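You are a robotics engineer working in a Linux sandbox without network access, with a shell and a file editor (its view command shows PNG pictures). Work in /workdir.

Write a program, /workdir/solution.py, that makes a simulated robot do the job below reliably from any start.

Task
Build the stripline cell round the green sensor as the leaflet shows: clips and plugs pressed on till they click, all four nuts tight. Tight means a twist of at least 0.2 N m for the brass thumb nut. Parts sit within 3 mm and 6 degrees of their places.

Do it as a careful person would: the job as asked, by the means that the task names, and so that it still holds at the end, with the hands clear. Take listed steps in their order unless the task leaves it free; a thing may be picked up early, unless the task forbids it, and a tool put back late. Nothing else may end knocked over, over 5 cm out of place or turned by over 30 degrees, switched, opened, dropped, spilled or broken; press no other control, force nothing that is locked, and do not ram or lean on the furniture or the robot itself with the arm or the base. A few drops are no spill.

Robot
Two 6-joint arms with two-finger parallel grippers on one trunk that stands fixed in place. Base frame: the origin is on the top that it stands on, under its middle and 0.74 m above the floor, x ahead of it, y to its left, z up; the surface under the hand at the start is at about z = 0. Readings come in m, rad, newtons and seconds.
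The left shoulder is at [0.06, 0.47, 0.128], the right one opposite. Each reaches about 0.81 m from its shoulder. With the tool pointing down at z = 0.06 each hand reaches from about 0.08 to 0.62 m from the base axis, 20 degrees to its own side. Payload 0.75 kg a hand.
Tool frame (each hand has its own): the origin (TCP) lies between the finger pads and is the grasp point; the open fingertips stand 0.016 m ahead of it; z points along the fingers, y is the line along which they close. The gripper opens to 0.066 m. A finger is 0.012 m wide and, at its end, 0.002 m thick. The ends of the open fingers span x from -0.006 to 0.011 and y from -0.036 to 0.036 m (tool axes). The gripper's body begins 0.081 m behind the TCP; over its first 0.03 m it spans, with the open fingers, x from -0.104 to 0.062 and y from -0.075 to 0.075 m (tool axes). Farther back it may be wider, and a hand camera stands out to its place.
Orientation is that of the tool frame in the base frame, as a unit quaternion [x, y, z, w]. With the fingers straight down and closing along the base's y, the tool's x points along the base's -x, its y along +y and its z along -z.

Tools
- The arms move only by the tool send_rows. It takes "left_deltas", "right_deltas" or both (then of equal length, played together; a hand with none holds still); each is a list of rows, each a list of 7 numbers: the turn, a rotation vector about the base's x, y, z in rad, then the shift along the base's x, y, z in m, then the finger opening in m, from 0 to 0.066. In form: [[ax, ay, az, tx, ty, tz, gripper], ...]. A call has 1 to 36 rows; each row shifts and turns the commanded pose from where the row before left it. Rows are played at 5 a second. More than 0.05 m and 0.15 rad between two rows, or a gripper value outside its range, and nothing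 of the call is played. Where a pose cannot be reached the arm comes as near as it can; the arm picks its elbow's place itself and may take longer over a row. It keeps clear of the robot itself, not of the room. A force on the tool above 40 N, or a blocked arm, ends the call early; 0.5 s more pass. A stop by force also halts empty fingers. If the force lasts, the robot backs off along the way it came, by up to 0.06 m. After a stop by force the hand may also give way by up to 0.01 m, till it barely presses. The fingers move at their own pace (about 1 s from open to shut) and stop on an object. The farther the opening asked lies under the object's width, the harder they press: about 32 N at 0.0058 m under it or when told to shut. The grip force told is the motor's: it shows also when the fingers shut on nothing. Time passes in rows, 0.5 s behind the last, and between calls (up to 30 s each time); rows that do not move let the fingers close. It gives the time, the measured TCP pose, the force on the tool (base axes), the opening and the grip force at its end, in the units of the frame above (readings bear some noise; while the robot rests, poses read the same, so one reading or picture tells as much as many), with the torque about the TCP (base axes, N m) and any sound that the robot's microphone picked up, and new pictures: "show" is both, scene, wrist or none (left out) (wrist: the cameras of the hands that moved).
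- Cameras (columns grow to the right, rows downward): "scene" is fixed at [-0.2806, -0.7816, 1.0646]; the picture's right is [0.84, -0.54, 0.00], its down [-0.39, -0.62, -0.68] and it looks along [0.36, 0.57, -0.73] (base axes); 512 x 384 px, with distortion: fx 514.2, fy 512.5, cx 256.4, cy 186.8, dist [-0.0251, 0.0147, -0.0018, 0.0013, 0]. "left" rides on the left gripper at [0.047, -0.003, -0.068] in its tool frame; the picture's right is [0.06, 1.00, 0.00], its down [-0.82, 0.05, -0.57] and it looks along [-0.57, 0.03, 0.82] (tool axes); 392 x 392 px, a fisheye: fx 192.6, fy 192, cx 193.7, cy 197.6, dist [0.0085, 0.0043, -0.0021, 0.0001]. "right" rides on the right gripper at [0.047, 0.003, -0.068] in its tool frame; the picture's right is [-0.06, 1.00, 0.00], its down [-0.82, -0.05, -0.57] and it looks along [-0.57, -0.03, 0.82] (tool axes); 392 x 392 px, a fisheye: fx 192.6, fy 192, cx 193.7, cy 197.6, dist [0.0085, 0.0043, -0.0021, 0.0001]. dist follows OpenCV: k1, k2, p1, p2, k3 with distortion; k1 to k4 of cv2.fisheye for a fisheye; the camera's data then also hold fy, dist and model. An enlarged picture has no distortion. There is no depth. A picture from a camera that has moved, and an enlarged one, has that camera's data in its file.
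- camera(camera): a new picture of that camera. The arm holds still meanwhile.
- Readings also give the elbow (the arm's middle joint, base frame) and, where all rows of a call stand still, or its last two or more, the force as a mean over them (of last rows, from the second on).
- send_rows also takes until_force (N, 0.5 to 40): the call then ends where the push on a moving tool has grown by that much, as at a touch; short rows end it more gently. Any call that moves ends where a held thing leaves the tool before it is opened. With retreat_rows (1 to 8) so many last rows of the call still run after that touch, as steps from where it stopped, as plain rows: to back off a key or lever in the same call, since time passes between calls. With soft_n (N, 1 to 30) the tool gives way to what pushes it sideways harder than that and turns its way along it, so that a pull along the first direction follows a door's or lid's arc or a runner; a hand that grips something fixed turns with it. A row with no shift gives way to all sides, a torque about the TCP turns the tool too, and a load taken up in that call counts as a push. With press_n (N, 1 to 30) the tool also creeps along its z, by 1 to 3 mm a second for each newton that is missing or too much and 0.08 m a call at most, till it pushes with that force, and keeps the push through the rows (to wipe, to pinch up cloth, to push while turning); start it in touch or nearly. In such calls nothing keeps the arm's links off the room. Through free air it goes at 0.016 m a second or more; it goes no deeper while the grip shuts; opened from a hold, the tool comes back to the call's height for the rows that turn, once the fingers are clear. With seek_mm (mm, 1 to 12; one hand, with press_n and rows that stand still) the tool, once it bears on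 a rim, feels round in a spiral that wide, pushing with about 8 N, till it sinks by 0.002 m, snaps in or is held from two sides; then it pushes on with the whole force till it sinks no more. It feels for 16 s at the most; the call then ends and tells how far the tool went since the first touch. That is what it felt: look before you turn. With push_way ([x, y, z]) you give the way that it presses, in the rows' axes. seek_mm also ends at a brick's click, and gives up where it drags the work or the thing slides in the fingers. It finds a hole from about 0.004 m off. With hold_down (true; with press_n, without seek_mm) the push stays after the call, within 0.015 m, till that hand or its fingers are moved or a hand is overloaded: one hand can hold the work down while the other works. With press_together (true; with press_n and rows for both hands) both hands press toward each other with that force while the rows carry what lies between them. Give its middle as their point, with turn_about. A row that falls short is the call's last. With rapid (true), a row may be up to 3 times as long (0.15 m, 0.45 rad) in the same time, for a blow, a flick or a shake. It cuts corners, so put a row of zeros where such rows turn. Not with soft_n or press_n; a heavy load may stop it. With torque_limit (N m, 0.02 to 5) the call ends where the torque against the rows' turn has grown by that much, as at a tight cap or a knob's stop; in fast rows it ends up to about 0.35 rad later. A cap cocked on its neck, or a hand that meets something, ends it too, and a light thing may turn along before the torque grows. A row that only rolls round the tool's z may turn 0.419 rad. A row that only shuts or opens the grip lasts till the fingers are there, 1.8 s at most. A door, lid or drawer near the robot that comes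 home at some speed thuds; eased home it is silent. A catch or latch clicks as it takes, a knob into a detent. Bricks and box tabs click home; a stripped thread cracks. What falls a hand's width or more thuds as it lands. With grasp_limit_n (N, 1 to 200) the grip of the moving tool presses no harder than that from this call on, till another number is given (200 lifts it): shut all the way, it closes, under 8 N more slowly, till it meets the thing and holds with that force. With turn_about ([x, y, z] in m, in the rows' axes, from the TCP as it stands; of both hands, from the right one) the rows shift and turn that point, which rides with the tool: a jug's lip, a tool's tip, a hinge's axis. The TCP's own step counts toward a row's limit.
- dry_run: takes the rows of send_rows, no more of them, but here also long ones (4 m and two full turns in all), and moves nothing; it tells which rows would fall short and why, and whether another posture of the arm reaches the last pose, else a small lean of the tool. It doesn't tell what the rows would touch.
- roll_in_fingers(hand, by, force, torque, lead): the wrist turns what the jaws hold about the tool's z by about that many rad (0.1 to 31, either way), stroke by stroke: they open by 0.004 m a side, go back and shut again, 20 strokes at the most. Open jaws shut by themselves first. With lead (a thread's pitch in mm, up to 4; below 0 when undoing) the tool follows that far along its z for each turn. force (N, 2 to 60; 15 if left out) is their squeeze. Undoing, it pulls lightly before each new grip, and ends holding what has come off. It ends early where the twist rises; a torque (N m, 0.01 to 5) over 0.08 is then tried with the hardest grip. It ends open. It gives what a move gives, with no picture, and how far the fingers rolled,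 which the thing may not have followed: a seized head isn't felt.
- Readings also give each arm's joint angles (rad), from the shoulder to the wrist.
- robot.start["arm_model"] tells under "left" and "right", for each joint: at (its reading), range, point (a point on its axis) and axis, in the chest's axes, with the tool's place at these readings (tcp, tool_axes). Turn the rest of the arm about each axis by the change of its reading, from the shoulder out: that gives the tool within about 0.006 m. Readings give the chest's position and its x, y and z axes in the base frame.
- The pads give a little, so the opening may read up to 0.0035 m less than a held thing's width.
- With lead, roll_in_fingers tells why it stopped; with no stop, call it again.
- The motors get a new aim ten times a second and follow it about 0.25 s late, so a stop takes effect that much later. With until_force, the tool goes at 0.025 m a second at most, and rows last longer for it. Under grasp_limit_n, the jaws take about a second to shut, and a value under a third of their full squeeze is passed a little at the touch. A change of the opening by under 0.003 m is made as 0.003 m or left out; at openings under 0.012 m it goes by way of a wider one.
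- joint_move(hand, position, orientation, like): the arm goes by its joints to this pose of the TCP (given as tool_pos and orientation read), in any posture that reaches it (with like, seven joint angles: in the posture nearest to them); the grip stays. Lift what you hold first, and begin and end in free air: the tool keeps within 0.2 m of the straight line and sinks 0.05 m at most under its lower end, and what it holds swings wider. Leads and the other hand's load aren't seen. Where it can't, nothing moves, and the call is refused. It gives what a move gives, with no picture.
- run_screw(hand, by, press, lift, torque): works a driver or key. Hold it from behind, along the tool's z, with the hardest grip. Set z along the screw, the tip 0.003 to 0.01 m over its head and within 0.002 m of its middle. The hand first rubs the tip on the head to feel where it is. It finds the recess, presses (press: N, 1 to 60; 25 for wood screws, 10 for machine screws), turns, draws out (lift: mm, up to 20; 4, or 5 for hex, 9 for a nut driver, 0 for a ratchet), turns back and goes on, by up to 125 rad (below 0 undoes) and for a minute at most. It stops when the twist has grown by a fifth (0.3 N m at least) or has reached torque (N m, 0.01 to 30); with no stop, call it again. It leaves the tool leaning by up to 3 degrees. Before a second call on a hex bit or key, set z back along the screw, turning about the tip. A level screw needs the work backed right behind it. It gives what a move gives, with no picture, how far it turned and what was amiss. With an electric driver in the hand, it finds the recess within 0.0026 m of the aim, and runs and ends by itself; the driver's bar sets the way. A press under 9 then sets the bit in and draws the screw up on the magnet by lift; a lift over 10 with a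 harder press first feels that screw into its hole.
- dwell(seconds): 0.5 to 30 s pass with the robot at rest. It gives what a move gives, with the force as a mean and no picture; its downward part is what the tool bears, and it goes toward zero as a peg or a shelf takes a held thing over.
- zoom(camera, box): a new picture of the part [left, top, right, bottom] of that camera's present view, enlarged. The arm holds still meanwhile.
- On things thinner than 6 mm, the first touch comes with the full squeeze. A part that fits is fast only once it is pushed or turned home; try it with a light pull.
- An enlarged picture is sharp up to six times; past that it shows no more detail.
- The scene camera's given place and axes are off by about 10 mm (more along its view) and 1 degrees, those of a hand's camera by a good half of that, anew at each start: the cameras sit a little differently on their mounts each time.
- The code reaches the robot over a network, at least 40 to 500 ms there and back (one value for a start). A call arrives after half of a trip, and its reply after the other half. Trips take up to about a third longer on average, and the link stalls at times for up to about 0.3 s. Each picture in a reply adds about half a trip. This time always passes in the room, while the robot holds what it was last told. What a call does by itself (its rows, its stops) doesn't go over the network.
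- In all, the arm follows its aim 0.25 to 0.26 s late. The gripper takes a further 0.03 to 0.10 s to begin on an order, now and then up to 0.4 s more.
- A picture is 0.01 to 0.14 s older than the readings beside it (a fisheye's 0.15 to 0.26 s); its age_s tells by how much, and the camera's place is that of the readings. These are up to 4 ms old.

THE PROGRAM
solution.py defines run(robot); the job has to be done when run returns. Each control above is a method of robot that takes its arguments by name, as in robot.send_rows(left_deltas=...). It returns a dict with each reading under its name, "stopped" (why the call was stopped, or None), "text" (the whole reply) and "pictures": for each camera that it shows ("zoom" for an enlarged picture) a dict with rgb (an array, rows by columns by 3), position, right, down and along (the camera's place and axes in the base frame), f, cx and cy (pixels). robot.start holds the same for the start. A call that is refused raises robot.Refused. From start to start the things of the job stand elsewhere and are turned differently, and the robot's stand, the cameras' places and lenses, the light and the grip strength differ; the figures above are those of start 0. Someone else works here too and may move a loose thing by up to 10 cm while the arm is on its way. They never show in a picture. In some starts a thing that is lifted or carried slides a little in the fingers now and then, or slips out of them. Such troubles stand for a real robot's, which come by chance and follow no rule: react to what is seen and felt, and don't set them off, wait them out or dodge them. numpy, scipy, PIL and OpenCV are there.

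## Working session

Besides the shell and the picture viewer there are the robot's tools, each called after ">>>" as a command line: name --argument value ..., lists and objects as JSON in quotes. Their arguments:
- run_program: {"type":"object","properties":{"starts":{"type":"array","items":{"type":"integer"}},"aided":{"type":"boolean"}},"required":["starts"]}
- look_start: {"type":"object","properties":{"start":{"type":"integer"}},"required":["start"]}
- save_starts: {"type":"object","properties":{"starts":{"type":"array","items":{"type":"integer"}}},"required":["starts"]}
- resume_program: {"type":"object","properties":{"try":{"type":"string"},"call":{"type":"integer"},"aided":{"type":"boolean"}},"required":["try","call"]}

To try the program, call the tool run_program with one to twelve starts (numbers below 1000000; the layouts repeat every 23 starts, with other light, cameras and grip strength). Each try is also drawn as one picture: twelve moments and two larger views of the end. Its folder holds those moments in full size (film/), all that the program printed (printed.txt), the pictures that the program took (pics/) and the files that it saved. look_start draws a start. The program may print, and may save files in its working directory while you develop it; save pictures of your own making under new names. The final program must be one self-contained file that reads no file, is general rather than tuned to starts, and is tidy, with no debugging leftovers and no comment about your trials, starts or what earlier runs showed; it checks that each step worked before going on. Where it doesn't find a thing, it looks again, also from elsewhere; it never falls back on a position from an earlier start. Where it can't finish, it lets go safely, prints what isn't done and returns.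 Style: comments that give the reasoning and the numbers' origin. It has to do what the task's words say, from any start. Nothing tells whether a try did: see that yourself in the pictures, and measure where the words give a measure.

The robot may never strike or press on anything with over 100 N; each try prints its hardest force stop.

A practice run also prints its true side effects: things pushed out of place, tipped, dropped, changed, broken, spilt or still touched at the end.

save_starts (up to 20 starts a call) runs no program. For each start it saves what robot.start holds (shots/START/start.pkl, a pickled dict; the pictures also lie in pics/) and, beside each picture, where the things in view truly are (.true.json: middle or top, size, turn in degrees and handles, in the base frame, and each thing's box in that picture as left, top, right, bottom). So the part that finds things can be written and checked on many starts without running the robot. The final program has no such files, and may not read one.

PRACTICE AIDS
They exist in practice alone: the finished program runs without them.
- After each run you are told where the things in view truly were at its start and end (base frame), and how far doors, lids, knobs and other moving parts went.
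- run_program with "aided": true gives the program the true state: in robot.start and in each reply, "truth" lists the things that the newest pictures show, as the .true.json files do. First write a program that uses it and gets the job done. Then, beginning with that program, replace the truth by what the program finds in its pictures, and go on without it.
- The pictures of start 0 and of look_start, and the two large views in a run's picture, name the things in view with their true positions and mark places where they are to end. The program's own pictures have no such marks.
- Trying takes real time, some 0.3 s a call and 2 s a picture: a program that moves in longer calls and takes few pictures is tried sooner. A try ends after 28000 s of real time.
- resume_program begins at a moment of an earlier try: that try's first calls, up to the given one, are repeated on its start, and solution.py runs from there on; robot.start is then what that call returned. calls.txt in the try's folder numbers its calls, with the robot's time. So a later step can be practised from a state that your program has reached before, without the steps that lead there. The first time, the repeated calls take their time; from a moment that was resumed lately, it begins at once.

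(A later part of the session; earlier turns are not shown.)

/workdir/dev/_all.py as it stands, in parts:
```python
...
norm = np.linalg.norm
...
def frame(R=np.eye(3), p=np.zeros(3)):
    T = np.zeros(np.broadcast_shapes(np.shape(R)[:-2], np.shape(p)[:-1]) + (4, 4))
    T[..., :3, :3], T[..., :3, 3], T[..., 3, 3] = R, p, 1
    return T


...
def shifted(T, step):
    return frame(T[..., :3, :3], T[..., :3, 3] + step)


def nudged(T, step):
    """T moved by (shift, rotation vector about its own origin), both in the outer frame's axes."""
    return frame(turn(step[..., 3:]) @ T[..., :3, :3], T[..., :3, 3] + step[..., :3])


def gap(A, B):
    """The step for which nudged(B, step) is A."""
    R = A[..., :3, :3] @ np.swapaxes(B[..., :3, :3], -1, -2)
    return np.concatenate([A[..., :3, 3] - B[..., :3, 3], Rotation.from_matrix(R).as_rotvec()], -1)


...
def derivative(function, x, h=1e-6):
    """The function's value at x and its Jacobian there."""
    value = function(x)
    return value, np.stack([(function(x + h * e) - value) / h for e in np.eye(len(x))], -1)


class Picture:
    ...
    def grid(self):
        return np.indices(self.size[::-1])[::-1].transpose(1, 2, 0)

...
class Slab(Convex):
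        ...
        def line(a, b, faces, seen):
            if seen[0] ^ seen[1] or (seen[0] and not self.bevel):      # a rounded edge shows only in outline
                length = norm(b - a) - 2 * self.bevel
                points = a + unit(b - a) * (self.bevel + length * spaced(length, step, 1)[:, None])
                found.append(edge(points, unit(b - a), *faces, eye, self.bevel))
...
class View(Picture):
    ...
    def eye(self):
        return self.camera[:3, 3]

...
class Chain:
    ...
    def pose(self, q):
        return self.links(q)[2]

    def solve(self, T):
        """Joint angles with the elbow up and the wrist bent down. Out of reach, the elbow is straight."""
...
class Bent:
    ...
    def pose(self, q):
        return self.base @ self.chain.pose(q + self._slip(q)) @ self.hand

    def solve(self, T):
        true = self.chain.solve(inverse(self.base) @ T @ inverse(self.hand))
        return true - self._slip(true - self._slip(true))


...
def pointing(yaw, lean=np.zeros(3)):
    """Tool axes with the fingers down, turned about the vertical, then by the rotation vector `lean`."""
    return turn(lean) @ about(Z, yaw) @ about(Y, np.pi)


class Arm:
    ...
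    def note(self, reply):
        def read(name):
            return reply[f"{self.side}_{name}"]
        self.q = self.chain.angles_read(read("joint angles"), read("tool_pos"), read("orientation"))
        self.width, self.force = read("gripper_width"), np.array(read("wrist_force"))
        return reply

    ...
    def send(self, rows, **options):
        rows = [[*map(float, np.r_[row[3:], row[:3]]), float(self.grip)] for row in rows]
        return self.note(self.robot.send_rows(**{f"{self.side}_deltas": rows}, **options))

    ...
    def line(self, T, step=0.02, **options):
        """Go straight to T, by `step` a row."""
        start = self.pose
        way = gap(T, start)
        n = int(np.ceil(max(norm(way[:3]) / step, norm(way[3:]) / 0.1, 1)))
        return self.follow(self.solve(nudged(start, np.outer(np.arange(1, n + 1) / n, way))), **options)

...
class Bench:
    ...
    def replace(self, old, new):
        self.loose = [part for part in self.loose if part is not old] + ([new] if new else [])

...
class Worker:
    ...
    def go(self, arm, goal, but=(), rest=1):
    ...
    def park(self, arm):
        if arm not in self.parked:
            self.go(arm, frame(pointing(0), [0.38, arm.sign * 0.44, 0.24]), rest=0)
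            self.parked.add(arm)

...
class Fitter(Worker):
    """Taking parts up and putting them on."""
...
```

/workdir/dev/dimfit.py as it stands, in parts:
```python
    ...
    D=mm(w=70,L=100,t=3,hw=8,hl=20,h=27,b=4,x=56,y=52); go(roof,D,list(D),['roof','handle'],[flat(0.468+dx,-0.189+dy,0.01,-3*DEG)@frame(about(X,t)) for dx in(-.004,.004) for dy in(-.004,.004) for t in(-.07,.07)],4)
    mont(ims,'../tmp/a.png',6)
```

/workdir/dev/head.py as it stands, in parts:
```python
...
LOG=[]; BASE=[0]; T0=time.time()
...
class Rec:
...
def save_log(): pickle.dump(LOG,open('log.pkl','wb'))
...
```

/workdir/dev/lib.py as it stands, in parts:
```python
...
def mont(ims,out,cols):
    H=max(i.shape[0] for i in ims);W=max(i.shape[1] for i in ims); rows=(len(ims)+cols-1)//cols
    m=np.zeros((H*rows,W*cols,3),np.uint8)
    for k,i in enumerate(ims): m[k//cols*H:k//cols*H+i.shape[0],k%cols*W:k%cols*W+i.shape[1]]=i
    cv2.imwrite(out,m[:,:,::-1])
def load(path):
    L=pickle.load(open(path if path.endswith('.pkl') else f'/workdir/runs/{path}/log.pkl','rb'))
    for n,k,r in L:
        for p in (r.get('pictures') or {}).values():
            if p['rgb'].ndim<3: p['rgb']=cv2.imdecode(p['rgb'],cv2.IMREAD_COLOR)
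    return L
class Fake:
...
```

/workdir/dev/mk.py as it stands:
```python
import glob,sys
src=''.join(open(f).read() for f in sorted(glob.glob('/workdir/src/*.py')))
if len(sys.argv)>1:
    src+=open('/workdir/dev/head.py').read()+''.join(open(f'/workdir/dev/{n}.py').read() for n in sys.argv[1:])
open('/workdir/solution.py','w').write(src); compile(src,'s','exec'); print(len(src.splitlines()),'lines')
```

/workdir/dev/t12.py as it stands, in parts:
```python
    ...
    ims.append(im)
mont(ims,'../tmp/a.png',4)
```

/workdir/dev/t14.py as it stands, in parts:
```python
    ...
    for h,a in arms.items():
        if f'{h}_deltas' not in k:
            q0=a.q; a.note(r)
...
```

```bash
cd /workdir && cat runs/015_start1/roll.txt; echo; cat runs/015_start1/x.txt
```

```text
-0.2 -0.2 -0.5 -0.8 -0.7 -1.2 -1.3 -1.3 -1.4 -1.4 -1.5 -1.5 -1.6 -1.7 -1.8 -1.8 -1.5 -1.5 -1.6 -1.8 -1.8 -1.9 -2.4 -2.4
-1.3 -1.3 -1.4 -2.1 -2.2 -2.8 -3.7 -3.7 -3.8 -4.0 -4.1 -4.1 -4.8 -5.1 -5.3 -5.3 -5.4 -5.5 -5.6 -6.1 -6.1 -6.2 -6.8 -7.0
2.8 2.8 4.4 6.5 6.8 7.4 8.5 8.5 8.7 8.7 8.9 8.9 9.4 9.8 9.9 9.9 9.9 9.9 10.0 10.3 10.3 10.4 11.2 11.4
-0.1 -0.1 -0.2 0.1 0.1 0.6 0.5 0.5 0.5 0.4 0.3 0.3 0.3 0.5 0.4 0.4 -0.1 -0.1 -0.2 -0.0 -0.0 -0.1 1.1 1.3
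-2.3 -2.3 -3.6 -4.9 -4.7 -4.9 -5.1 -5.1 -5.0 -4.8 -4.7 -4.7 -4.9 -5.2 -5.0 -5.0 -5.2 -5.1 -5.0 -5.0 -5.0 -4.9 -5.4 -5.2
-0.0 -0.0 -0.1 -0.2 -0.2 -0.4 -0.4 -0.4 -0.4 10.3 10.3 10.3 10.3 10.8 10.8 10.8 20.3 20.3 20.3 20.8 20.8 20.7 20.6 31.8

-0.0 -0.2 -0.2 -0.2 -0.6 -0.9 -1.0 -1.2 -1.3 -3.3 -3.5 -3.9 -4.5 -4.7 -4.8 -6.7 -6.8 -7.0 -6.9 -7.8 -7.8 -9.5 -9.7 -9.6 -9.7 -11.3 -11.6 -11.7 -11.6 -12.2
-0.1 -0.2 -0.3 -0.6 -1.2 -1.5 -1.0 -1.2 -1.3 -1.1 -1.3 -1.5 -1.7 -1.2 -1.3 -2.0 -2.1 -2.2 -1.6 -1.7 -1.7 -2.0 -1.9 -1.9 -1.6 -1.3 -1.4 -0.3 1.4 1.4
-0.1 -0.0 -0.1 -0.3 0.0 0.1 -1.0 -1.1 -1.2 -1.8 -1.9 -2.0 -5.0 -6.1 -6.3 -6.5 -6.6 -6.8 -7.8 -10.1 -10.4 -10.3 -10.4 -12.1 -13.6 -13.7 -13.9 -15.3 -17.0 -16.7
0.0 -0.1 -0.1 -0.1 0.1 0.2 0.2 0.1 0.0 -0.2 -0.1 0.4 -0.0 0.1 0.1 0.1 0.1 0.0 0.1 0.0 0.0 0.5 0.4 0.2 0.7 0.5 0.6 0.6 0.3 0.4
0.1 0.1 0.2 0.3 -0.0 -0.2 0.3 0.4 0.4 2.0 1.7 1.7 2.7 3.2 3.2 3.5 3.5 3.5 4.0 4.7 4.6 4.5 4.4 4.9 5.0 4.7 4.7 5.6 6.8 6.5
0.0 -0.1 -0.1 -0.1 -0.2 -0.3 -0.3 -0.3 -0.4 -0.4 -0.4 -0.6 -0.7 -0.2 -0.2 -0.2 -0.2 -0.3 -0.2 -1.9 -2.0 -3.9 -3.9 -4.5 -3.9 -5.7 -5.2 -5.2 -7.2 -7.3
```

```bash
cd /workdir && cat > dev/m2.py <<'E'
def run(robot):
    R=Rec(robot); W=Fitter(R); rng=np.random.default_rng(0)
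    np.set_printoptions(precision=2,floatmode='fixed',linewidth=300)
    def sendq(a,cmds):
        P=a.chain.pose(np.array(cmds)); a.send(list(gap(P[1:],P[:-1])))
    def v0(a,T): a.line(T)
    def centred(scale,keep,hold,thr=0.0006):
        def f(a,T):
            qt=a.solve(T); d=qt-a.q; over=qt+scale*a.PLAY*np.clip(d/thr/2,-1,1)
            sendq(a,[a.q+a.lag]+[over]*hold+[qt]); a.lag=keep*(qt-a.q)
        return f
    def plain(a,T):
        qt=a.solve(T); sendq(a,[a.q,qt,qt]); a.lag=0*a.lag
    def wrist(a,T):
        q=a.q; _,J=derivative(lambda x:gap(a.bent.pose(x),T),q,1e-5); miss=gap(T,a.pose)
        if abs(miss[2])>0.006: return centred(1,0.5,2)(a,T)
        d=np.zeros(6); d[3:]=np.linalg.solve(J[[0,1,5]][:,3:],miss[[0,1,5]]); qt=q+d; over=qt+a.PLAY*np.clip(d/0.002,-1,1)
        sendq(a,[q+a.lag,q+np.r_[0,0,0,0,0,0.012],over,over]); a.lag=over-qt
    try:
        for a,p in ((W.arms[0],[0.3,0.03,0.17]),(W.arms[1],[0.33,-0.2,0.1])):
            T0=frame(pointing(0),p)
            for tag,f in (('v0',v0),('c1 .5',centred(1,0.5,2)),('c1 1',centred(1,1,2)),('c.7 .5',centred(.7,0.5,2)),('c1.3 1 h1',centred(1.3,1,1)),('wrist',wrist)):
                E=[];t=R.last['t']
                for i in range(6):
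                    T=shifted(T0,np.r_[rng.normal(0,0.002,2),0])
                    a.line(shifted(T,np.r_[rng.normal(0,0.02,2),0.04])) if i or tag!='v0' else W.go(a,shifted(T,Z*0.04))
                    e=[]
                    for z in (0.012,0.012,0.012,0):
                        f(a,shifted(T,Z*z)); g=gap(a.pose,shifted(T,Z*z)); e+=[norm(g[:2])*1000,g[2]*1000]
                    E.append(e)
                E=np.sqrt(np.square(E).mean(0)); print(a.side[0],tag,'xy',E[::2],'z',E[1::2])
            W.park(a)
    finally: save_log()
E
python dev/mk.py m2
```

```text
1667 lines
```

>>> run_program --starts '[1]'

```text
start 1: the program crashed; ended at 60 s after 52 calls; force stops 0; side effects: none; picture: runs/016_start1/film.png
truly, at the start (base frame, m): pillar middle [0.386, 0.239, 0.044], turned 175.0 degrees; pillar middle [0.382, 0.187, 0.044], turned 175.0 degrees; pillar middle [0.334, 0.243, 0.044], turned 175.0 degrees; pillar middle [0.33, 0.191, 0.044], turned 175.0 degrees; white insulator middle [0.521, 0.109, 0.017], turned 115.0 degrees; white insulator middle [0.342, 0.344, 0.017], turned 37.0 degrees; green sensor middle [0.067, -0.294, 0.009], turned -16.0 degrees; copper strip middle [0.457, 0.115, 0.013], turned -90.0 degrees; cell roof middle [0.469, -0.118, 0.026], turned -87.0 degrees; brass thumb nut middle [0.412, -0.262, 0.009], turned -84.0 degrees; brass thumb nut middle [0.347, -0.357, 0.009], turned -26.0 degrees; brass thumb nut middle [0.227, -0.226, 0.017], turned 180.0 degrees; brass thumb nut middle [0.479, -0.298, 0.009], turned -114.0 degrees; contact clip middle [0.255, 0.304, 0.008], turned 100.0 degrees; contact clip middle [0.167, 0.324, 0.008], turned 15.0 degrees; blue attenuator middle [0.252, -0.276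, 0.033], turned 53.0 degrees
truly, at the end (base frame, m): pillar middle [0.386, 0.239, 0.044], turned 175.0 degrees; pillar middle [0.382, 0.187, 0.044], turned 175.0 degrees; pillar middle [0.334, 0.243, 0.044], turned 175.0 degrees; pillar middle [0.33, 0.191, 0.044], turned 175.0 degrees; white insulator middle [0.521, 0.109, 0.017], turned 115.0 degrees; white insulator middle [0.342, 0.344, 0.017], turned 37.0 degrees; green sensor middle [0.067, -0.294, 0.009], turned -16.0 degrees; copper strip middle [0.457, 0.115, 0.013], turned -90.0 degrees; cell roof middle [0.469, -0.118, 0.026], turned -87.0 degrees; brass thumb nut middle [0.412, -0.262, 0.009], turned -84.0 degrees; brass thumb nut middle [0.347, -0.357, 0.009], turned -26.0 degrees; brass thumb nut middle [0.227, -0.226, 0.017], turned 180.0 degrees; brass thumb nut middle [0.479, -0.298, 0.009], turned -114.0 degrees; contact clip middle [0.255, 0.304, 0.008], turned 100.0 degrees; contact clip middle [0.167, 0.324, 0.008], turned 15.0 degrees; blue attenuator middle [0.252, -0.276, 0.033], turned 53.0 degrees
l v0 xy [0.94 1.33 1.41 1.34] z [2.75 1.23 1.60 2.53]
Traceback (most recent call last):
  File "solution.py", line 1663, in run
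    f(a,shifted(T,Z*z)); g=gap(a.pose,shifted(T,Z*z)); e+=[norm(g[:2])*1000,g[2]*1000]
    ~^^^^^^^^^^^^^^^^^^
  File "solution.py", line 1644, in f
    sendq(a,[a.q+a.lag]+[over]*hold+[qt]); a.lag=keep*(qt-a.q)
    ~~~~~^^^^^^^^^^^^^^^^^^^^^^^^^^^^^^^^
  File "solution.py", line 1639, in sendq
    P=a.chain.pose(np.array(cmds)); a.send(list(gap(P[1:],P[:-1])))
                                    ~~~~~~^^^^^^^^^^^^^^^^^^^^^^^^^
  File "solution.py", line 860, in send
    return self.note(self.robot.send_rows(**{f"{self.side}_deltas": rows}, **options))
                     ~~~~~~~~~~~~~~~~~~~~^^^^^^^^^^^^^^^^^^^^^^^^^^^^^^^^^^^^^^^^^^^^
  File "solution.py", line 1597, in f
    try: r=getattr(s.r,n)(**k)
           ~~~~~~~~~~~~~~^^^^^
Refused: row 1 steps farther than a row can; nothing moved
```

```bash
cd /workdir && cp dev/m2.py dev/m3.py && cat > dev/m2.py <<'E'
def run(robot):
    R=Rec(robot); W=Fitter(R); a=W.arms[0]; f=open('out.txt','w'); z=np.zeros(6); roll=np.eye(6)[5]
    try:
        W.go(a,frame(pointing(0),[0.3,0.1,0.16]),rest=20)
        def series(tag,steps,both=False):
            q0=a.q; q=[]
            for d in steps:
                a.send([d],**(dict(right_deltas=[[0,0,0,0,0,0,0.066]]) if both else {})); q.append(np.r_[(a.q-q0)*1000,a.force])
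            print(tag,file=f)
            for row in np.array(q).T: print(' '.join(f'{v:.0f}' for v in row),file=f)
        series('roll5',[0.005*roll]*10)
        series('wiggle',[0.025*roll,-0.025*roll]*5)
        series('both',[0.005*roll]*8,True)
        series('pitch30 then wiggle',[np.r_[0,0,0,0.026,0.015,0],z,z]+[0.025*roll,-0.025*roll]*4)
        series('x 2mm',[np.r_[0.002,0,0,0,0,0]]*10)
    finally: save_log(); f.close()
E
python dev/mk.py m2
```

```text
1650 lines
```

>>> run_program --starts '[1]'

```text
start 1: the program ran to its end; ended at 45 s after 50 calls; force stops 0; side effects: none; picture: runs/017_start1/film.png
truly, at the start (base frame, m): pillar middle [0.386, 0.239, 0.044], turned 175.0 degrees; pillar middle [0.382, 0.187, 0.044], turned 175.0 degrees; pillar middle [0.334, 0.243, 0.044], turned 175.0 degrees; pillar middle [0.33, 0.191, 0.044], turned 175.0 degrees; white insulator middle [0.521, 0.109, 0.017], turned 115.0 degrees; white insulator middle [0.342, 0.344, 0.017], turned 37.0 degrees; green sensor middle [0.067, -0.294, 0.009], turned -16.0 degrees; copper strip middle [0.457, 0.115, 0.013], turned -90.0 degrees; cell roof middle [0.469, -0.118, 0.026], turned -87.0 degrees; brass thumb nut middle [0.412, -0.262, 0.009], turned -84.0 degrees; brass thumb nut middle [0.347, -0.357, 0.009], turned -26.0 degrees; brass thumb nut middle [0.227, -0.226, 0.017], turned 180.0 degrees; brass thumb nut middle [0.479, -0.298, 0.009], turned -114.0 degrees; contact clip middle [0.255, 0.304, 0.008], turned 100.0 degrees; contact clip middle [0.167, 0.324, 0.008], turned 15.0 degrees; blue attenuator middle [0.252, -0.276, 0.033], turned 53.0 degrees
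truly, at the end (base frame, m): pillar middle [0.386, 0.239, 0.044], turned 175.0 degrees; pillar middle [0.382, 0.187, 0.044], turned 175.0 degrees; pillar middle [0.334, 0.243, 0.044], turned 175.0 degrees; pillar middle [0.33, 0.191, 0.044], turned 175.0 degrees; white insulator middle [0.521, 0.109, 0.017], turned 115.0 degrees; white insulator middle [0.342, 0.344, 0.017], turned 37.0 degrees; green sensor middle [0.067, -0.294, 0.009], turned -16.0 degrees; copper strip middle [0.457, 0.115, 0.013], turned -90.0 degrees; cell roof middle [0.469, -0.118, 0.026], turned -87.0 degrees; brass thumb nut middle [0.412, -0.262, 0.009], turned -84.0 degrees; brass thumb nut middle [0.347, -0.357, 0.009], turned -26.0 degrees; brass thumb nut middle [0.227, -0.226, 0.017], turned 180.0 degrees; brass thumb nut middle [0.479, -0.298, 0.009], turned -114.0 degrees; contact clip middle [0.255, 0.304, 0.008], turned 100.0 degrees; contact clip middle [0.167, 0.324, 0.008], turned 15.0 degrees; blue attenuator middle [0.252, -0.276, 0.033], turned 53.0 degrees
```

```bash
cd /workdir && cat runs/017_start1/out.txt
```

```text
roll5
-0 -0 -0 -0 -1 -1 -1 -1 -1 -1
-0 -1 -1 -1 -2 -2 -2 -2 -3 -3
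0 1 1 1 2 2 2 2 3 3
-0 -0 0 0 0 0 0 0 -0 -0
0 -0 -0 -0 -1 -1 -3 -3 -7 -6
2 2 10 12 22 22 32 32 42 42
5 3 4 4 5 4 5 5 4 5
-7 -6 -7 -7 -7 -7 -8 -8 -7 -7
1 0 1 0 0 1 2 2 3 2
wiggle
-0 -0 -0 -0 -0 -0 -0 -0 -0 -0
-0 -1 -1 -1 -1 -1 -1 -1 -2 -3
5 4 5 5 4 5 5 5 6 6
0 0 -0 0 -5 -5 -5 -5 -5 -5
-3 -1 -1 1 -3 -3 -3 -1 -2 -2
29 12 22 17 33 15 31 17 29 15
5 2 4 0 6 4 3 4 4 4
-7 -5 -5 -2 -8 -9 -5 -5 -5 -7
-0 -1 -2 -1 1 2 -1 1 -0 0
both
-0 0 0 0 0 0 0 0
-0 -0 -0 -1 -1 -1 -2 -2
0 0 0 0 0 0 1 1
-0 0 0 -0 -0 0 -0 -0
0 0 0 0 1 1 -1 0
-0 0 6 11 16 20 23 25
4 4 4 4 4 4 1 1
-7 -5 -6 -6 -5 -5 -3 -4
1 0 0 1 -0 0 -0 -1
pitch30 then wiggle
-1 -1 -1 -0 -0 0 0 -0 -0 0 -0
4 5 5 4 5 6 6 6 6 7 7
-21 -23 -23 -23 -24 -25 -25 -25 -25 -26 -26
1 1 1 -2 -2 -3 -4 -1 -2 -4 1
38 40 40 39 42 43 43 41 43 44 40
9 9 9 31 19 35 16 31 19 35 14
-5 -4 -4 -4 -6 -1 -5 -2 -6 -3 -2
8 8 8 6 7 4 8 5 7 6 4
-3 -2 -3 -0 -3 -0 -3 -1 -2 -1 -0
x 2mm
0 -4 -7 -10 -14 -17 -22 -28 -30 -34
-0 4 6 10 14 19 25 31 33 37
-0 -4 -7 -13 -22 -28 -35 -42 -47 -53
0 0 0 -0 -0 -0 1 0 1 1
-0 0 0 2 6 9 10 13 14 15
-4 -9 -12 -16 -19 -23 -26 -30 -33 -37
-4 -5 -5 -7 -5 -6 -7 -6 -6 -7
6 7 8 8 8 8 8 8 8 7
-2 -3 -4 -3 -2 -4 -3 -3 -3 -3
```

```bash
cd /workdir && sed -i 's/rng.normal(0,0.02,2),0.04/rng.uniform(-0.012,0.012,2),0.04/; s/(.c1.3 1 h1.,centred(1.3,1,1)),/("plain",plain),/' dev/m3.py && python dev/mk.py m3
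```

```text
1667 lines
```

>>> run_program --starts '[1]'

```text
start 1: the program ran to its end; ended at 429 s after 362 calls; force stops 0; side effects: none; picture: runs/018_start1/film.png
truly, at the start (base frame, m): pillar middle [0.386, 0.239, 0.044], turned 175.0 degrees; pillar middle [0.382, 0.187, 0.044], turned 175.0 degrees; pillar middle [0.334, 0.243, 0.044], turned 175.0 degrees; pillar middle [0.33, 0.191, 0.044], turned 175.0 degrees; white insulator middle [0.521, 0.109, 0.017], turned 115.0 degrees; white insulator middle [0.342, 0.344, 0.017], turned 37.0 degrees; green sensor middle [0.067, -0.294, 0.009], turned -16.0 degrees; copper strip middle [0.457, 0.115, 0.013], turned -90.0 degrees; cell roof middle [0.469, -0.118, 0.026], turned -87.0 degrees; brass thumb nut middle [0.412, -0.262, 0.009], turned -84.0 degrees; brass thumb nut middle [0.347, -0.357, 0.009], turned -26.0 degrees; brass thumb nut middle [0.227, -0.226, 0.017], turned 180.0 degrees; brass thumb nut middle [0.479, -0.298, 0.009], turned -114.0 degrees; contact clip middle [0.255, 0.304, 0.008], turned 100.0 degrees; contact clip middle [0.167, 0.324, 0.008], turned 15.0 degrees; blue attenuator middle [0.252, -0.276, 0.033], turned 53.0 degrees
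truly, at the end (base frame, m): pillar middle [0.386, 0.239, 0.044], turned 175.0 degrees; pillar middle [0.382, 0.187, 0.044], turned 175.0 degrees; pillar middle [0.334, 0.243, 0.044], turned 175.0 degrees; pillar middle [0.33, 0.191, 0.044], turned 175.0 degrees; white insulator middle [0.521, 0.109, 0.017], turned 115.0 degrees; white insulator middle [0.342, 0.344, 0.017], turned 37.0 degrees; green sensor middle [0.067, -0.294, 0.009], turned -16.0 degrees; copper strip middle [0.457, 0.115, 0.013], turned -90.0 degrees; cell roof middle [0.469, -0.118, 0.026], turned -87.0 degrees; brass thumb nut middle [0.412, -0.262, 0.009], turned -84.0 degrees; brass thumb nut middle [0.347, -0.357, 0.009], turned -26.0 degrees; brass thumb nut middle [0.227, -0.226, 0.017], turned 180.0 degrees; brass thumb nut middle [0.479, -0.298, 0.009], turned -114.0 degrees; contact clip middle [0.255, 0.304, 0.008], turned 100.0 degrees; contact clip middle [0.167, 0.324, 0.008], turned 15.0 degrees; blue attenuator middle [0.252, -0.276, 0.033], turned 53.0 degrees
l v0 xy [1.12 1.04 0.73 1.16] z [1.92 0.79 0.93 2.27]
l c1 .5 xy [1.85 1.00 1.03 1.16] z [4.05 2.45 1.52 1.55]
l c1 1 xy [1.77 0.93 1.43 1.28] z [3.38 2.77 1.56 1.61]
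l c.7 .5 xy [1.45 1.30 0.70 1.04] z [4.49 1.93 2.03 1.56]
l plain xy [3.36 1.32 1.23 1.43] z [8.15 2.42 1.69 2.83]
l wrist xy [1.92 0.78 1.07 1.25] z [3.50 2.77 2.85 1.93]
r v0 xy [2.24 1.71 0.97 1.55] z [1.93 2.19 1.32 0.45]
r c1 .5 xy [1.00 0.84 1.06 1.13] z [1.90 0.84 0.98 0.55]
r c1 1 xy [1.17 1.33 0.90 1.12] z [1.76 1.00 1.22 1.61]
r c.7 .5 xy [1.67 1.46 0.80 0.91] z [2.76 0.83 0.74 1.35]
r plain xy [4.28 1.08 1.54 1.54] z [7.83 2.15 1.06 4.33]
r wrist xy [1.52 0.60 1.04 1.21] z [1.84 1.85 1.91 0.84]
```

```bash
cd /workdir/dev && cat > t16.py <<'E'
from lib import *
import matplotlib; matplotlib.use('Agg'); import matplotlib.pyplot as plt
L=load('018_start1'); arms={h:Arm(Fake(L[0][2]),h) for h in('left','right')}
cmd={h:a.chain.pose(a.q) for h,a in arms.items()}; D={h:[] for h in arms}
for i,(n,k,r) in enumerate(L):
    if n!='send_rows': continue
    for h,a in arms.items():
        q0=a.q; a.note(r)
        if f'{h}_deltas' not in k: continue
        C=[a.chain.solve(cmd[h])]
        for row in k[f'{h}_deltas']: cmd[h]=nudged(cmd[h],np.r_[row[3:6],row[:3]]); C.append(a.chain.solve(cmd[h]))
        D[h].append((np.array(C),q0,a.q))
pickle.dump(D,open('../tmp/servo.pkl','wb'))
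fig,ax=plt.subplots(2,6,figsize=(18,8))
for m,h in enumerate(D):
    d=D[h][1:-1]
    for j in range(6):
        dq=np.array([x[2][j]-x[1][j] for x in d])*1000
        ext=np.array([(x[0][1:,j].max() if s>0 else x[0][1:,j].min())-x[2][j] for x,s in zip(d,dq)])*1000
        ax[m,j].scatter(np.clip(dq,-40,40),ext,s=8,c=np.arange(len(d))); ax[m,j].set_title(f'{h} {j}'); ax[m,j].grid()
plt.tight_layout(); plt.savefig('../tmp/a.png',dpi=80)
E
python t16.py
```

```text
Traceback (most recent call last):
  File "/workdir/dev/t16.py", line 2, in <module>
    import matplotlib; matplotlib.use('Agg'); import matplotlib.pyplot as plt
    ^^^^^^^^^^^^^^^^^
ModuleNotFoundError: No module named 'matplotlib'
```

```bash
cd /workdir/dev && cat >> lib.py <<'E'
def scatter(x,y,title='',size=(260,330),c=None,lines=False):
    x,y=np.asarray(x,float),np.asarray(y,float); W,H=size; im=np.full((H,W,3),255,np.uint8)
    def sc(v,n):
        lo,hi=v.min(),v.max(); sp=(hi-lo) or 1; st=10**np.floor(np.log10(sp/2)); st*=5 if sp/st>15 else 2 if sp/st>7 else 1
        return (lambda u:(25+(u-lo)/sp*(n-40))),np.arange(np.ceil(lo/st),np.floor(hi/st)+1)*st
    fx,tx=sc(x,W); fy,ty=sc(y,H)
    for t in tx: cv2.line(im,(int(fx(t)),0),(int(fx(t)),H),(220,220,220)); cv2.putText(im,f'{t:g}',(int(fx(t))-8,H-3),0,0.35,(0,0,0))
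    for t in ty: cv2.line(im,(0,int(H-fy(t))),(W,int(H-fy(t))),(220,220,220)); cv2.putText(im,f'{t:g}',(0,int(H-fy(t))),0,0.35,(0,0,0))
    c=np.arange(len(x)) if c is None else np.asarray(c,float); cols=cv2.applyColorMap(np.uint8(255*(c-c.min())/(np.ptp(c) or 1))[:,None],cv2.COLORMAP_TURBO)[:,0,::-1]
    for a,b,k in zip(x,y,cols): cv2.circle(im,(int(fx(a)),int(H-fy(b))),2,k.tolist(),-1)
    cv2.putText(im,title,(40,12),0,0.45,(0,0,0)); return im
E
python - <<'E'
s=open('t16.py').read()
s=s.replace("import matplotlib; matplotlib.use('Agg'); import matplotlib.pyplot as plt\n","").replace("fig,ax=plt.subplots(2,6,figsize=(18,8))","ims=[]")
s=s.replace("ax[m,j].scatter(np.clip(dq,-40,40),ext,s=8,c=np.arange(len(d))); ax[m,j].set_title(f'{h} {j}'); ax[m,j].grid()","ims.append(scatter(np.clip(dq,-30,30),np.clip(ext-np.median(ext),-25,25),f'{h} {j}'))").replace("plt.tight_layout(); plt.savefig('../tmp/a.png',dpi=80)","mont(ims,'../tmp/a.png',6)")
open('t16.py','w').write(s)
E
python t16.py
```

```text
(no output)
```

View /workdir/tmp/a.png

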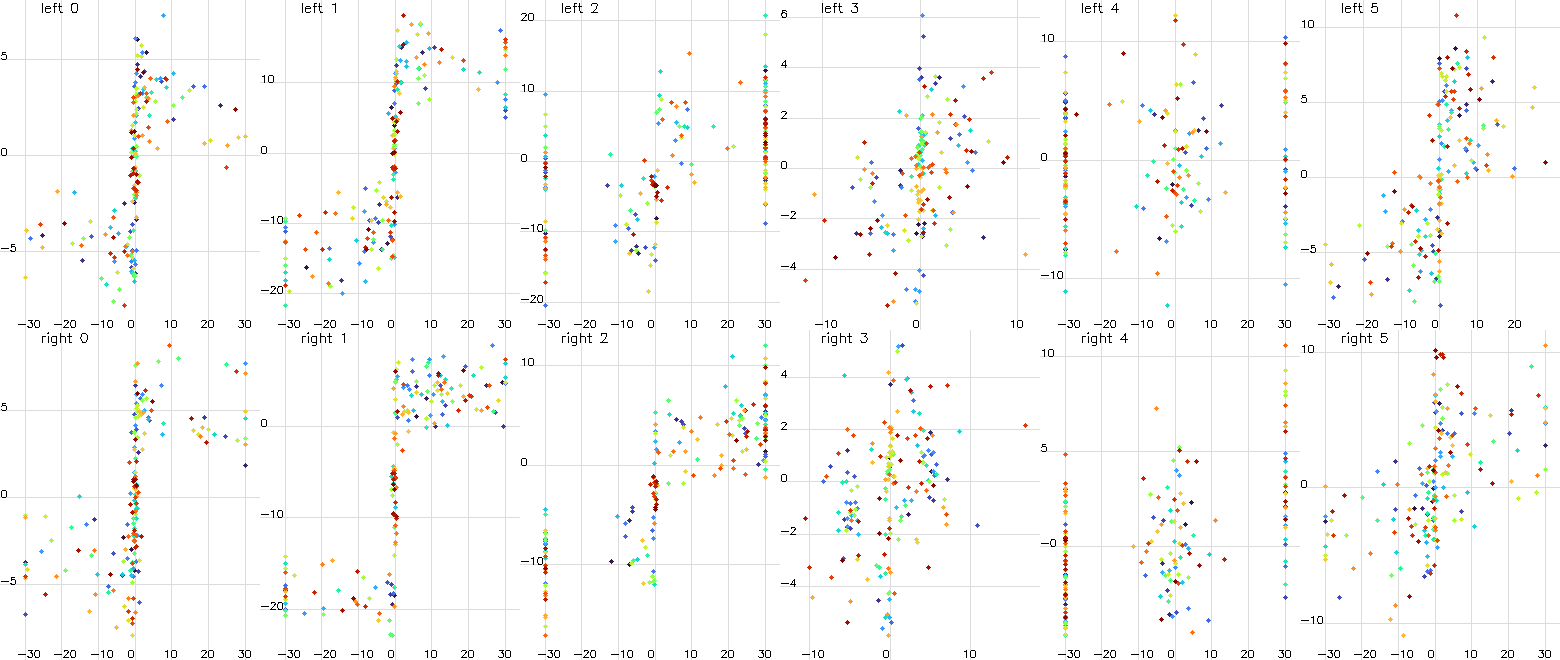

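```bash
cd /workdir/dev && cat > t17.py <<'E'
from lib import *
D=pickle.load(open('../tmp/servo.pkl','rb')); L=load('018_start1'); ims=[]
for h in D:
    ch=Arm(Fake(L[0][2]),h).chain; d=D[h][2:-1]
    res=np.array([x[2]-x[0][-1] for x in d])*1000; res-=np.median(res,0)
    def lastmove(C):
        s=np.diff(C,axis=0); k=np.flatnonzero(norm(s,axis=1)>1e-6); return s[k[-1]] if len(k) else s[0]
    last=np.array([lastmove(x[0]) for x in d])*1000
    P=ch.pose(np.array([x[0][-1] for x in d]))
    for j in(3,4):
        A=np.c_[np.clip(last,-15,15),np.ones(len(d))]; co=np.linalg.lstsq(A,res[:,j],rcond=None)[0]; print(h,j,res[:,j].std().round(2),(res[:,j]-A@co).std().round(2),co.round(2),'autocorr',np.corrcoef(res[1:,j],res[:-1,j])[0,1].round(2))
        ims.append(scatter([x[0][-1][j]*1000 for x in d],[x[2][j]*1000 for x in d],f'{h} q{j} vs cmd',(390,390)))
        ims.append(scatter(np.arange(len(d)),res[:,j],f'{h} res{j}',(390,390),c=np.arange(len(d))%5))
mont(ims,'../tmp/a.png',4)
E
python t17.py
```

```text
left 3 1.86 1.66 [-0.08 -0.01 -0.   -0.3  -0.   -0.    0.28] autocorr 0.27
left 4 4.56 4.31 [-0.09 -0.16 -0.1   0.1  -0.09  0.08 -0.28] autocorr 0.28
right 3 2.2 1.94 [ 0.04  0.02 -0.01 -0.36  0.01 -0.05  0.35] autocorr 0.18
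right 4 2.76 2.46 [-0.04 -0.03 -0.11 -0.04 -0.24  0.02 -0.22] autocorr 0.08
```

View /workdir/tmp/a.png

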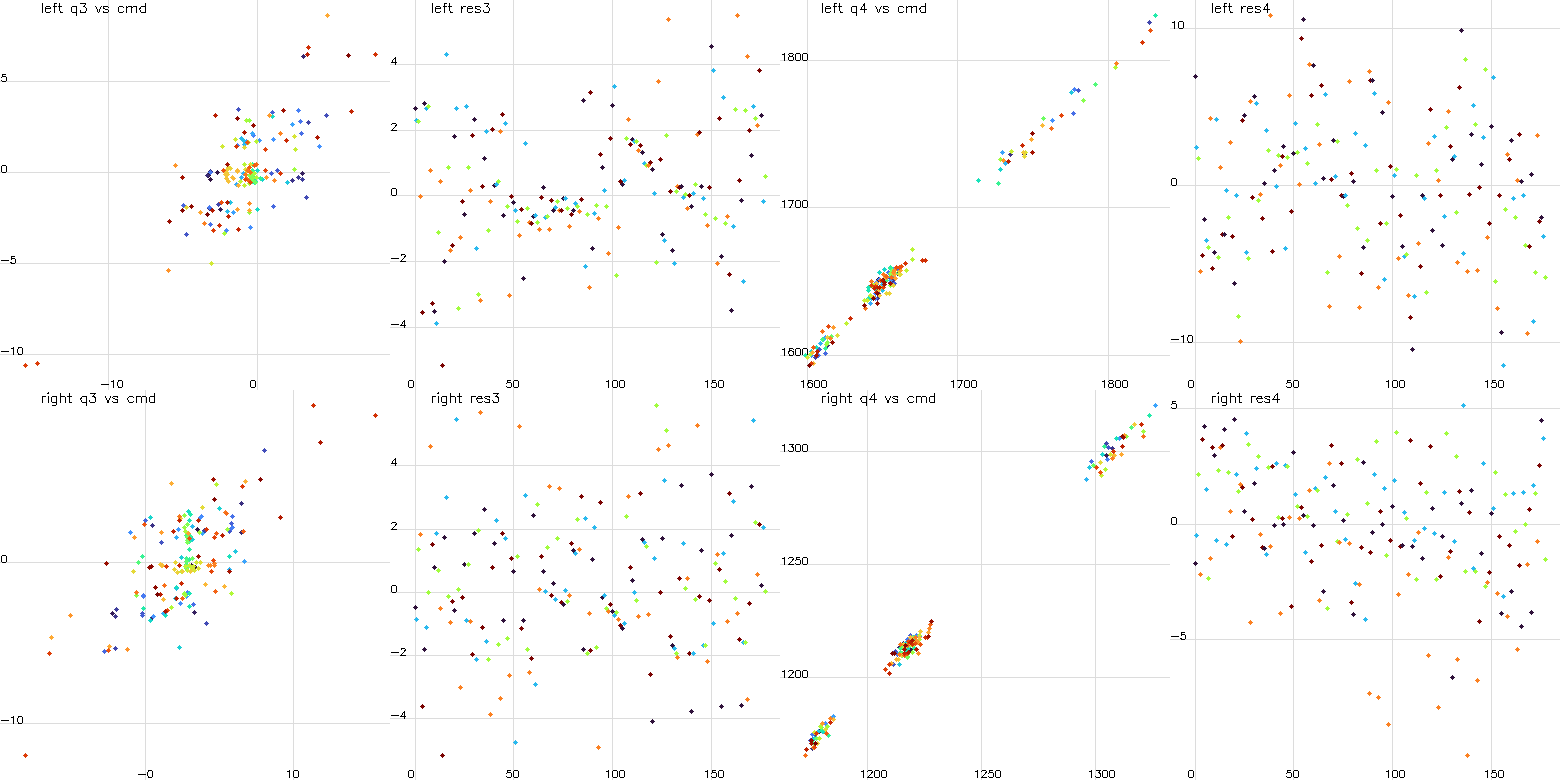

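```bash
cd /workdir/dev && cat > t17.py <<'E'
from lib import *
D=pickle.load(open('../tmp/servo.pkl','rb')); L=load('018_start1'); ims=[]
for h in D:
    ch=Arm(Fake(L[0][2]),h).chain; d=D[h][2:-1]
    res=np.array([x[2]-x[0][-1] for x in d])*1000; res-=np.median(res,0)
    C=np.array([x[0][-1] for x in d]); P=ch.pose(C); g=gap(P,P[0])*1000; V=np.c_[g,C*1000]
    best=[]
    for c in range(12):
        steps=1/np.linspace(1/25,1/0.45,3000); r=res[:,4]-res[:,4].mean()
        A=np.abs(np.exp(2j*np.pi*V[:,c][None]/steps[:,None])@r)/len(r)/r.std(); best.append((round(A.max(),2),c,round(steps[A.argmax()],2)))
    print(h,sorted(best)[::-1][:4])
    # all rows as regressors
    for n in (1,2,3):
        S=np.array([np.diff(np.vstack([x[0][:1]]*3+[x[0]]),axis=0)[-n:].ravel() for x in d])*1000
        A=np.c_[np.clip(S,-20,20),np.ones(len(d))]; co=np.linalg.lstsq(A,res[:,4],rcond=None)[0]; print(n,(res[:,4]-A@co).std().round(2))
    print(np.corrcoef(res.T)[4].round(2))
    for x in d[65:80]: print((np.diff(x[0],axis=0)[:,[1,2,4]]*1000).round(0).astype(int).tolist(),((x[2]-x[1])[[1,2,4]]*1000).round(1),round((x[2]-x[0][-1])[4]*1000,1))
E
python t17.py
```

```text
left [(np.float64(0.21), 8, np.float64(0.46)), (np.float64(0.2), 10, np.float64(0.53)), (np.float64(0.2), 4, np.float64(0.8)), (np.float64(0.19), 6, np.float64(1.59))]
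1 4.37
2 4.28
3 4.1
[-0.06  0.32 -0.71 -0.09  1.    0.01]
[[-10, 8, 0], [0, 0, 0], [10, -8, 0]] [-8.2 15.8 -5.9] -2.0
[[4, -8, 2], [0, 0, 0], [-4, 8, -2]] [ -0.3 -12.    5.3] 3.3
[[-14, 55, -45], [0, 0, 0], [10, -8, 2]] [ -3.5  58.  -54.3] -8.1
[[-23, -27, 29], [-11, -28, 41], [-8, -32, 43], [0, 0, 0]] [-36.7 -76.7 112. ] -10.2
[[35, 79, -76], [0, 0, 0], [-10, -8, 2]] [  7.1  63.9 -66. ] -2.1
[[10, -8, -2], [0, 0, 0], [-10, 8, 2]] [ 6.5 -6.7  2.4] 0.4
[[10, 8, -2], [0, 0, 0], [-10, -8, 2]] [ 0.5  9.8 -2.3] -1.9
[[6, 54, -45], [0, 0, 0], [-10, -8, 2]] [ -0.1  34.8 -40.3] 0.3
[[34, -119, 90], [40, -131, 91], [0, 0, 0]] [  59.8 -238.4  173.6] -7.0
[[-66, 196, -134], [0, 0, 0], [10, -8, 2]] [ -38.3  178.1 -128.3] -3.2
[[-10, 8, -2], [0, 0, 0], [10, -8, 2]] [-1.   1.2 -0. ] -3.2
[[-10, 8, -2], [0, 0, 0], [10, -8, 2]] [-0.5  0.3  0. ] -3.1
[[-14, 54, -45], [0, 0, 0], [10, -8, 2]] [ -6.   49.  -43.2] -3.8
[[-10, -49, 48], [21, -48, 45], [5, -54, 48], [0, 0, 0]] [   6.5 -157.6  148.1] 4.2
[[10, 93, -102], [0, 0, 0], [-10, -8, 2]] [   6.3   83.8 -105.7] -1.7
right [(np.float64(0.23), 10, np.float64(19.36)), (np.float64(0.22), 8, np.float64(0.52)), (np.float64(0.21), 1, np.float64(5.29)), (np.float64(0.19), 11, np.float64(0.79))]
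1 2.73
2 2.41
3 2.35
[ 0.07 -0.25 -0.52  0.01  1.    0.01]
[[-10, -7, 0], [0, 0, 0], [10, 7, 0]] [-0.2 -2.2 -2. ] -7.7
[[-10, 7, 2], [0, 0, 0], [10, -7, -2]] [-0.1  0.2  4.9] -2.7
[[24, 32, -39], [0, 0, 0], [-10, -8, 2]] [  9.2  30.1 -43.2] -8.4
[[-34, -21, 40], [-19, -21, 41], [-18, -23, 41], [0, 0, 0]] [-54.1 -69.6 127.4] -2.1
[[49, 69, -92], [0, 0, 0], [-10, -8, 2]] [ 27.   51.6 -89. ] -1.3
[[10, 8, -2], [0, 0, 0], [-10, -8, 2]] [ 0.2 11.5 -1.8] -3.1
[[10, -8, -2], [0, 0, 0], [-10, 8, 2]] [ 0.2 -6.  -1.1] -4.2
[[24, 32, -40], [0, 0, 0], [-10, -8, 2]] [  8.7  27.7 -39.1] -5.5
[[-20, -69, 70], [22, -69, 70], [0, 0, 0]] [  -0.7 -135.6  139.5] -5.5
[[-23, 118, -103], [0, 0, 0], [10, -8, 2]] [ -1.1 100.8 -97.4] -2.1
[[-10, 8, -2], [0, 0, 0], [10, -8, 2]] [-1.4  3.6 -2.5] -4.6
[[2, 3, 1], [0, 0, 0], [-2, -3, -1]] [-0.3  3.5 -0.8] -5.4
[[24, 32, -40], [0, 0, 0], [-10, -8, 2]] [  8.8  23.  -36.7] -4.4
[[-46, -33, 61], [-27, -32, 60], [0, 0, 0]] [-58.2 -61.4 120.5] -5.6
[[75, 40, -83], [0, 0, 0], [-10, -8, 2]] [ 49.7  28.1 -84.1] -8.1
```

```bash
cd /workdir && cat > dev/m3.py <<'E'
def run(robot):
    R=Rec(robot); W=Fitter(R); rng=np.random.default_rng(0)
    np.set_printoptions(precision=2,floatmode='fixed',linewidth=300)
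    def sendq(a,cmds,**k):
        P=a.chain.pose(np.array(cmds)); a.send(list(gap(P[1:],P[:-1])),**k)
    def eased(n,power,play,both=False):
        play=np.array(play)*0.001
        def f(a,T):
            qt=a.solve(T); d=qt-a.q; c0=a.q+a.lag; c1=qt+np.where(abs(d)>0.0008,play*np.sign(d),a.lag)
            s=1-(1-np.arange(n+1)/n)**power
            sendq(a,c0+np.outer(s,c1-c0),**({('right' if a.side=='left' else 'left')+'_deltas':[[0,0,0,0,0,0,0.066]]*n} if both else {})); a.lag=np.clip(c1-a.q,-play,play)
        return f
    try:
        for a,p in ((W.arms[0],[0.3,0.03,0.17]),(W.arms[1],[0.33,-0.2,0.1])):
            T0=frame(pointing(0),p); W.go(a,shifted(T0,Z*0.04))
            for tag,f in (('ease6',eased(6,2,[4,12,7,2,2,4])),('lin8',eased(8,1,[4,12,7,2,2,4])),('ease6 both',eased(6,2,[4,12,7,2,2,4],True))):
                E=[];t=R.last['t']
                for i in range(6):
                    T=shifted(T0,np.r_[rng.normal(0,0.002,2),0])
                    a.line(shifted(T,np.r_[rng.uniform(-0.012,0.012,2),0.04]))
                    e=[]
                    for z in (0.012,0.012,0):
                        f(a,shifted(T,Z*z)); g=gap(a.pose,shifted(T,Z*z)); e+=[norm(g[:2])*1000,g[2]*1000]
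                    E.append(e)
                E=np.sqrt(np.square(E).mean(0)); print(a.side[0],tag,'xy',E[::2],'z',E[1::2])
            W.park(a)
    finally: save_log()
E
python dev/mk.py m3
```

```text
1661 lines
```

>>> run_program --starts '[1]'

```text
start 1: the program ran to its end; ended at 266 s after 148 calls; force stops 0; side effects: none; picture: runs/019_start1/film.png
truly, at the start (base frame, m): pillar middle [0.386, 0.239, 0.044], turned 175.0 degrees; pillar middle [0.382, 0.187, 0.044], turned 175.0 degrees; pillar middle [0.334, 0.243, 0.044], turned 175.0 degrees; pillar middle [0.33, 0.191, 0.044], turned 175.0 degrees; white insulator middle [0.521, 0.109, 0.017], turned 115.0 degrees; white insulator middle [0.342, 0.344, 0.017], turned 37.0 degrees; green sensor middle [0.067, -0.294, 0.009], turned -16.0 degrees; copper strip middle [0.457, 0.115, 0.013], turned -90.0 degrees; cell roof middle [0.469, -0.118, 0.026], turned -87.0 degrees; brass thumb nut middle [0.412, -0.262, 0.009], turned -84.0 degrees; brass thumb nut middle [0.347, -0.357, 0.009], turned -26.0 degrees; brass thumb nut middle [0.227, -0.226, 0.017], turned 180.0 degrees; brass thumb nut middle [0.479, -0.298, 0.009], turned -114.0 degrees; contact clip middle [0.255, 0.304, 0.008], turned 100.0 degrees; contact clip middle [0.167, 0.324, 0.008], turned 15.0 degrees; blue attenuator middle [0.252, -0.276, 0.033], turned 53.0 degrees
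truly, at the end (base frame, m): pillar middle [0.386, 0.239, 0.044], turned 175.0 degrees; pillar middle [0.382, 0.187, 0.044], turned 175.0 degrees; pillar middle [0.334, 0.243, 0.044], turned 175.0 degrees; pillar middle [0.33, 0.191, 0.044], turned 175.0 degrees; white insulator middle [0.521, 0.109, 0.017], turned 115.0 degrees; white insulator middle [0.342, 0.344, 0.017], turned 37.0 degrees; green sensor middle [0.067, -0.294, 0.009], turned -16.0 degrees; copper strip middle [0.457, 0.115, 0.013], turned -90.0 degrees; cell roof middle [0.469, -0.118, 0.026], turned -87.0 degrees; brass thumb nut middle [0.412, -0.262, 0.009], turned -84.0 degrees; brass thumb nut middle [0.347, -0.357, 0.009], turned -26.0 degrees; brass thumb nut middle [0.227, -0.226, 0.017], turned 180.0 degrees; brass thumb nut middle [0.479, -0.298, 0.009], turned -114.0 degrees; contact clip middle [0.255, 0.304, 0.008], turned 100.0 degrees; contact clip middle [0.167, 0.324, 0.008], turned 15.0 degrees; blue attenuator middle [0.252, -0.276, 0.033], turned 53.0 degrees
l ease6 xy [1.21 0.98 1.55] z [1.72 1.27 1.70]
l lin8 xy [1.19 0.92 1.06] z [1.38 2.18 1.71]
l ease6 both xy [0.60 1.29 1.64] z [1.88 2.50 2.09]
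r ease6 xy [1.06 1.18 1.16] z [1.78 1.02 1.16]
r lin8 xy [2.10 1.24 1.54] z [1.17 1.12 0.72]
r ease6 both xy [1.55 1.41 1.52] z [0.67 1.36 0.93]
```

```bash
cd /workdir && cat > dev/m3.py <<'E'
def run(robot):
    R=Rec(robot); W=Fitter(R); rng=np.random.default_rng(0)
    np.set_printoptions(precision=2,floatmode='fixed',linewidth=300)
    def jm(a,c):
        T=a.chain.pose(c); like=np.insert(a.q,2,0)
        a.note(R.joint_move(hand=a.side,position=T[:3,3].tolist(),orientation=Rotation.from_matrix(T[:3,:3]).as_quat().tolist(),like=like.tolist())); LOG[-1][1]['c']=c; a.c=c
    play=np.array([4,12,7,2,2,4])*0.001
    def f(a,T):
        qt=a.solve(T); d=qt-a.q; lag=np.where(abs(d)>0.0005,play*np.sign(d),a.c-a.sag-a.q); q0=a.q
        jm(a,qt+lag+a.sag)
        moved=abs(a.q-q0)>0.001; est=a.c-a.q-play*np.sign(a.q-q0)
        a.sag=np.where(moved,est,np.clip(a.sag,a.c-a.q-play,a.c-a.q+play))
    try:
        for a,p in ((W.arms[0],[0.3,0.03,0.17]),(W.arms[1],[0.33,-0.2,0.1])):
            T0=frame(pointing(0),p); W.go(a,shifted(T0,Z*0.04)); a.c=a.q; a.sag=np.zeros(6); f(a,T0)
            E=[];t=R.last['t']
            for i in range(12):
                T=shifted(T0,np.r_[rng.normal(0,0.002,2),0])
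                f(a,shifted(T,np.r_[rng.uniform(-0.012,0.012,2),0.04]))
                e=[]
                for z in (0.012,0.012,0.012,0):
                    f(a,shifted(T,Z*z)); g=gap(a.pose,shifted(T,Z*z)); e+=[norm(g[:2])*1000,g[2]*1000]
                E.append(e)
            E=np.sqrt(np.square(E).mean(0)); print(a.side[0],'xy',E[::2],'z',E[1::2],a.sag*1000,(R.last['t']-t)/60)
            W.park(a)
        print(R.last['text'][-300:])
    finally: save_log()
E
python dev/mk.py m3
```

```text
1661 lines
```

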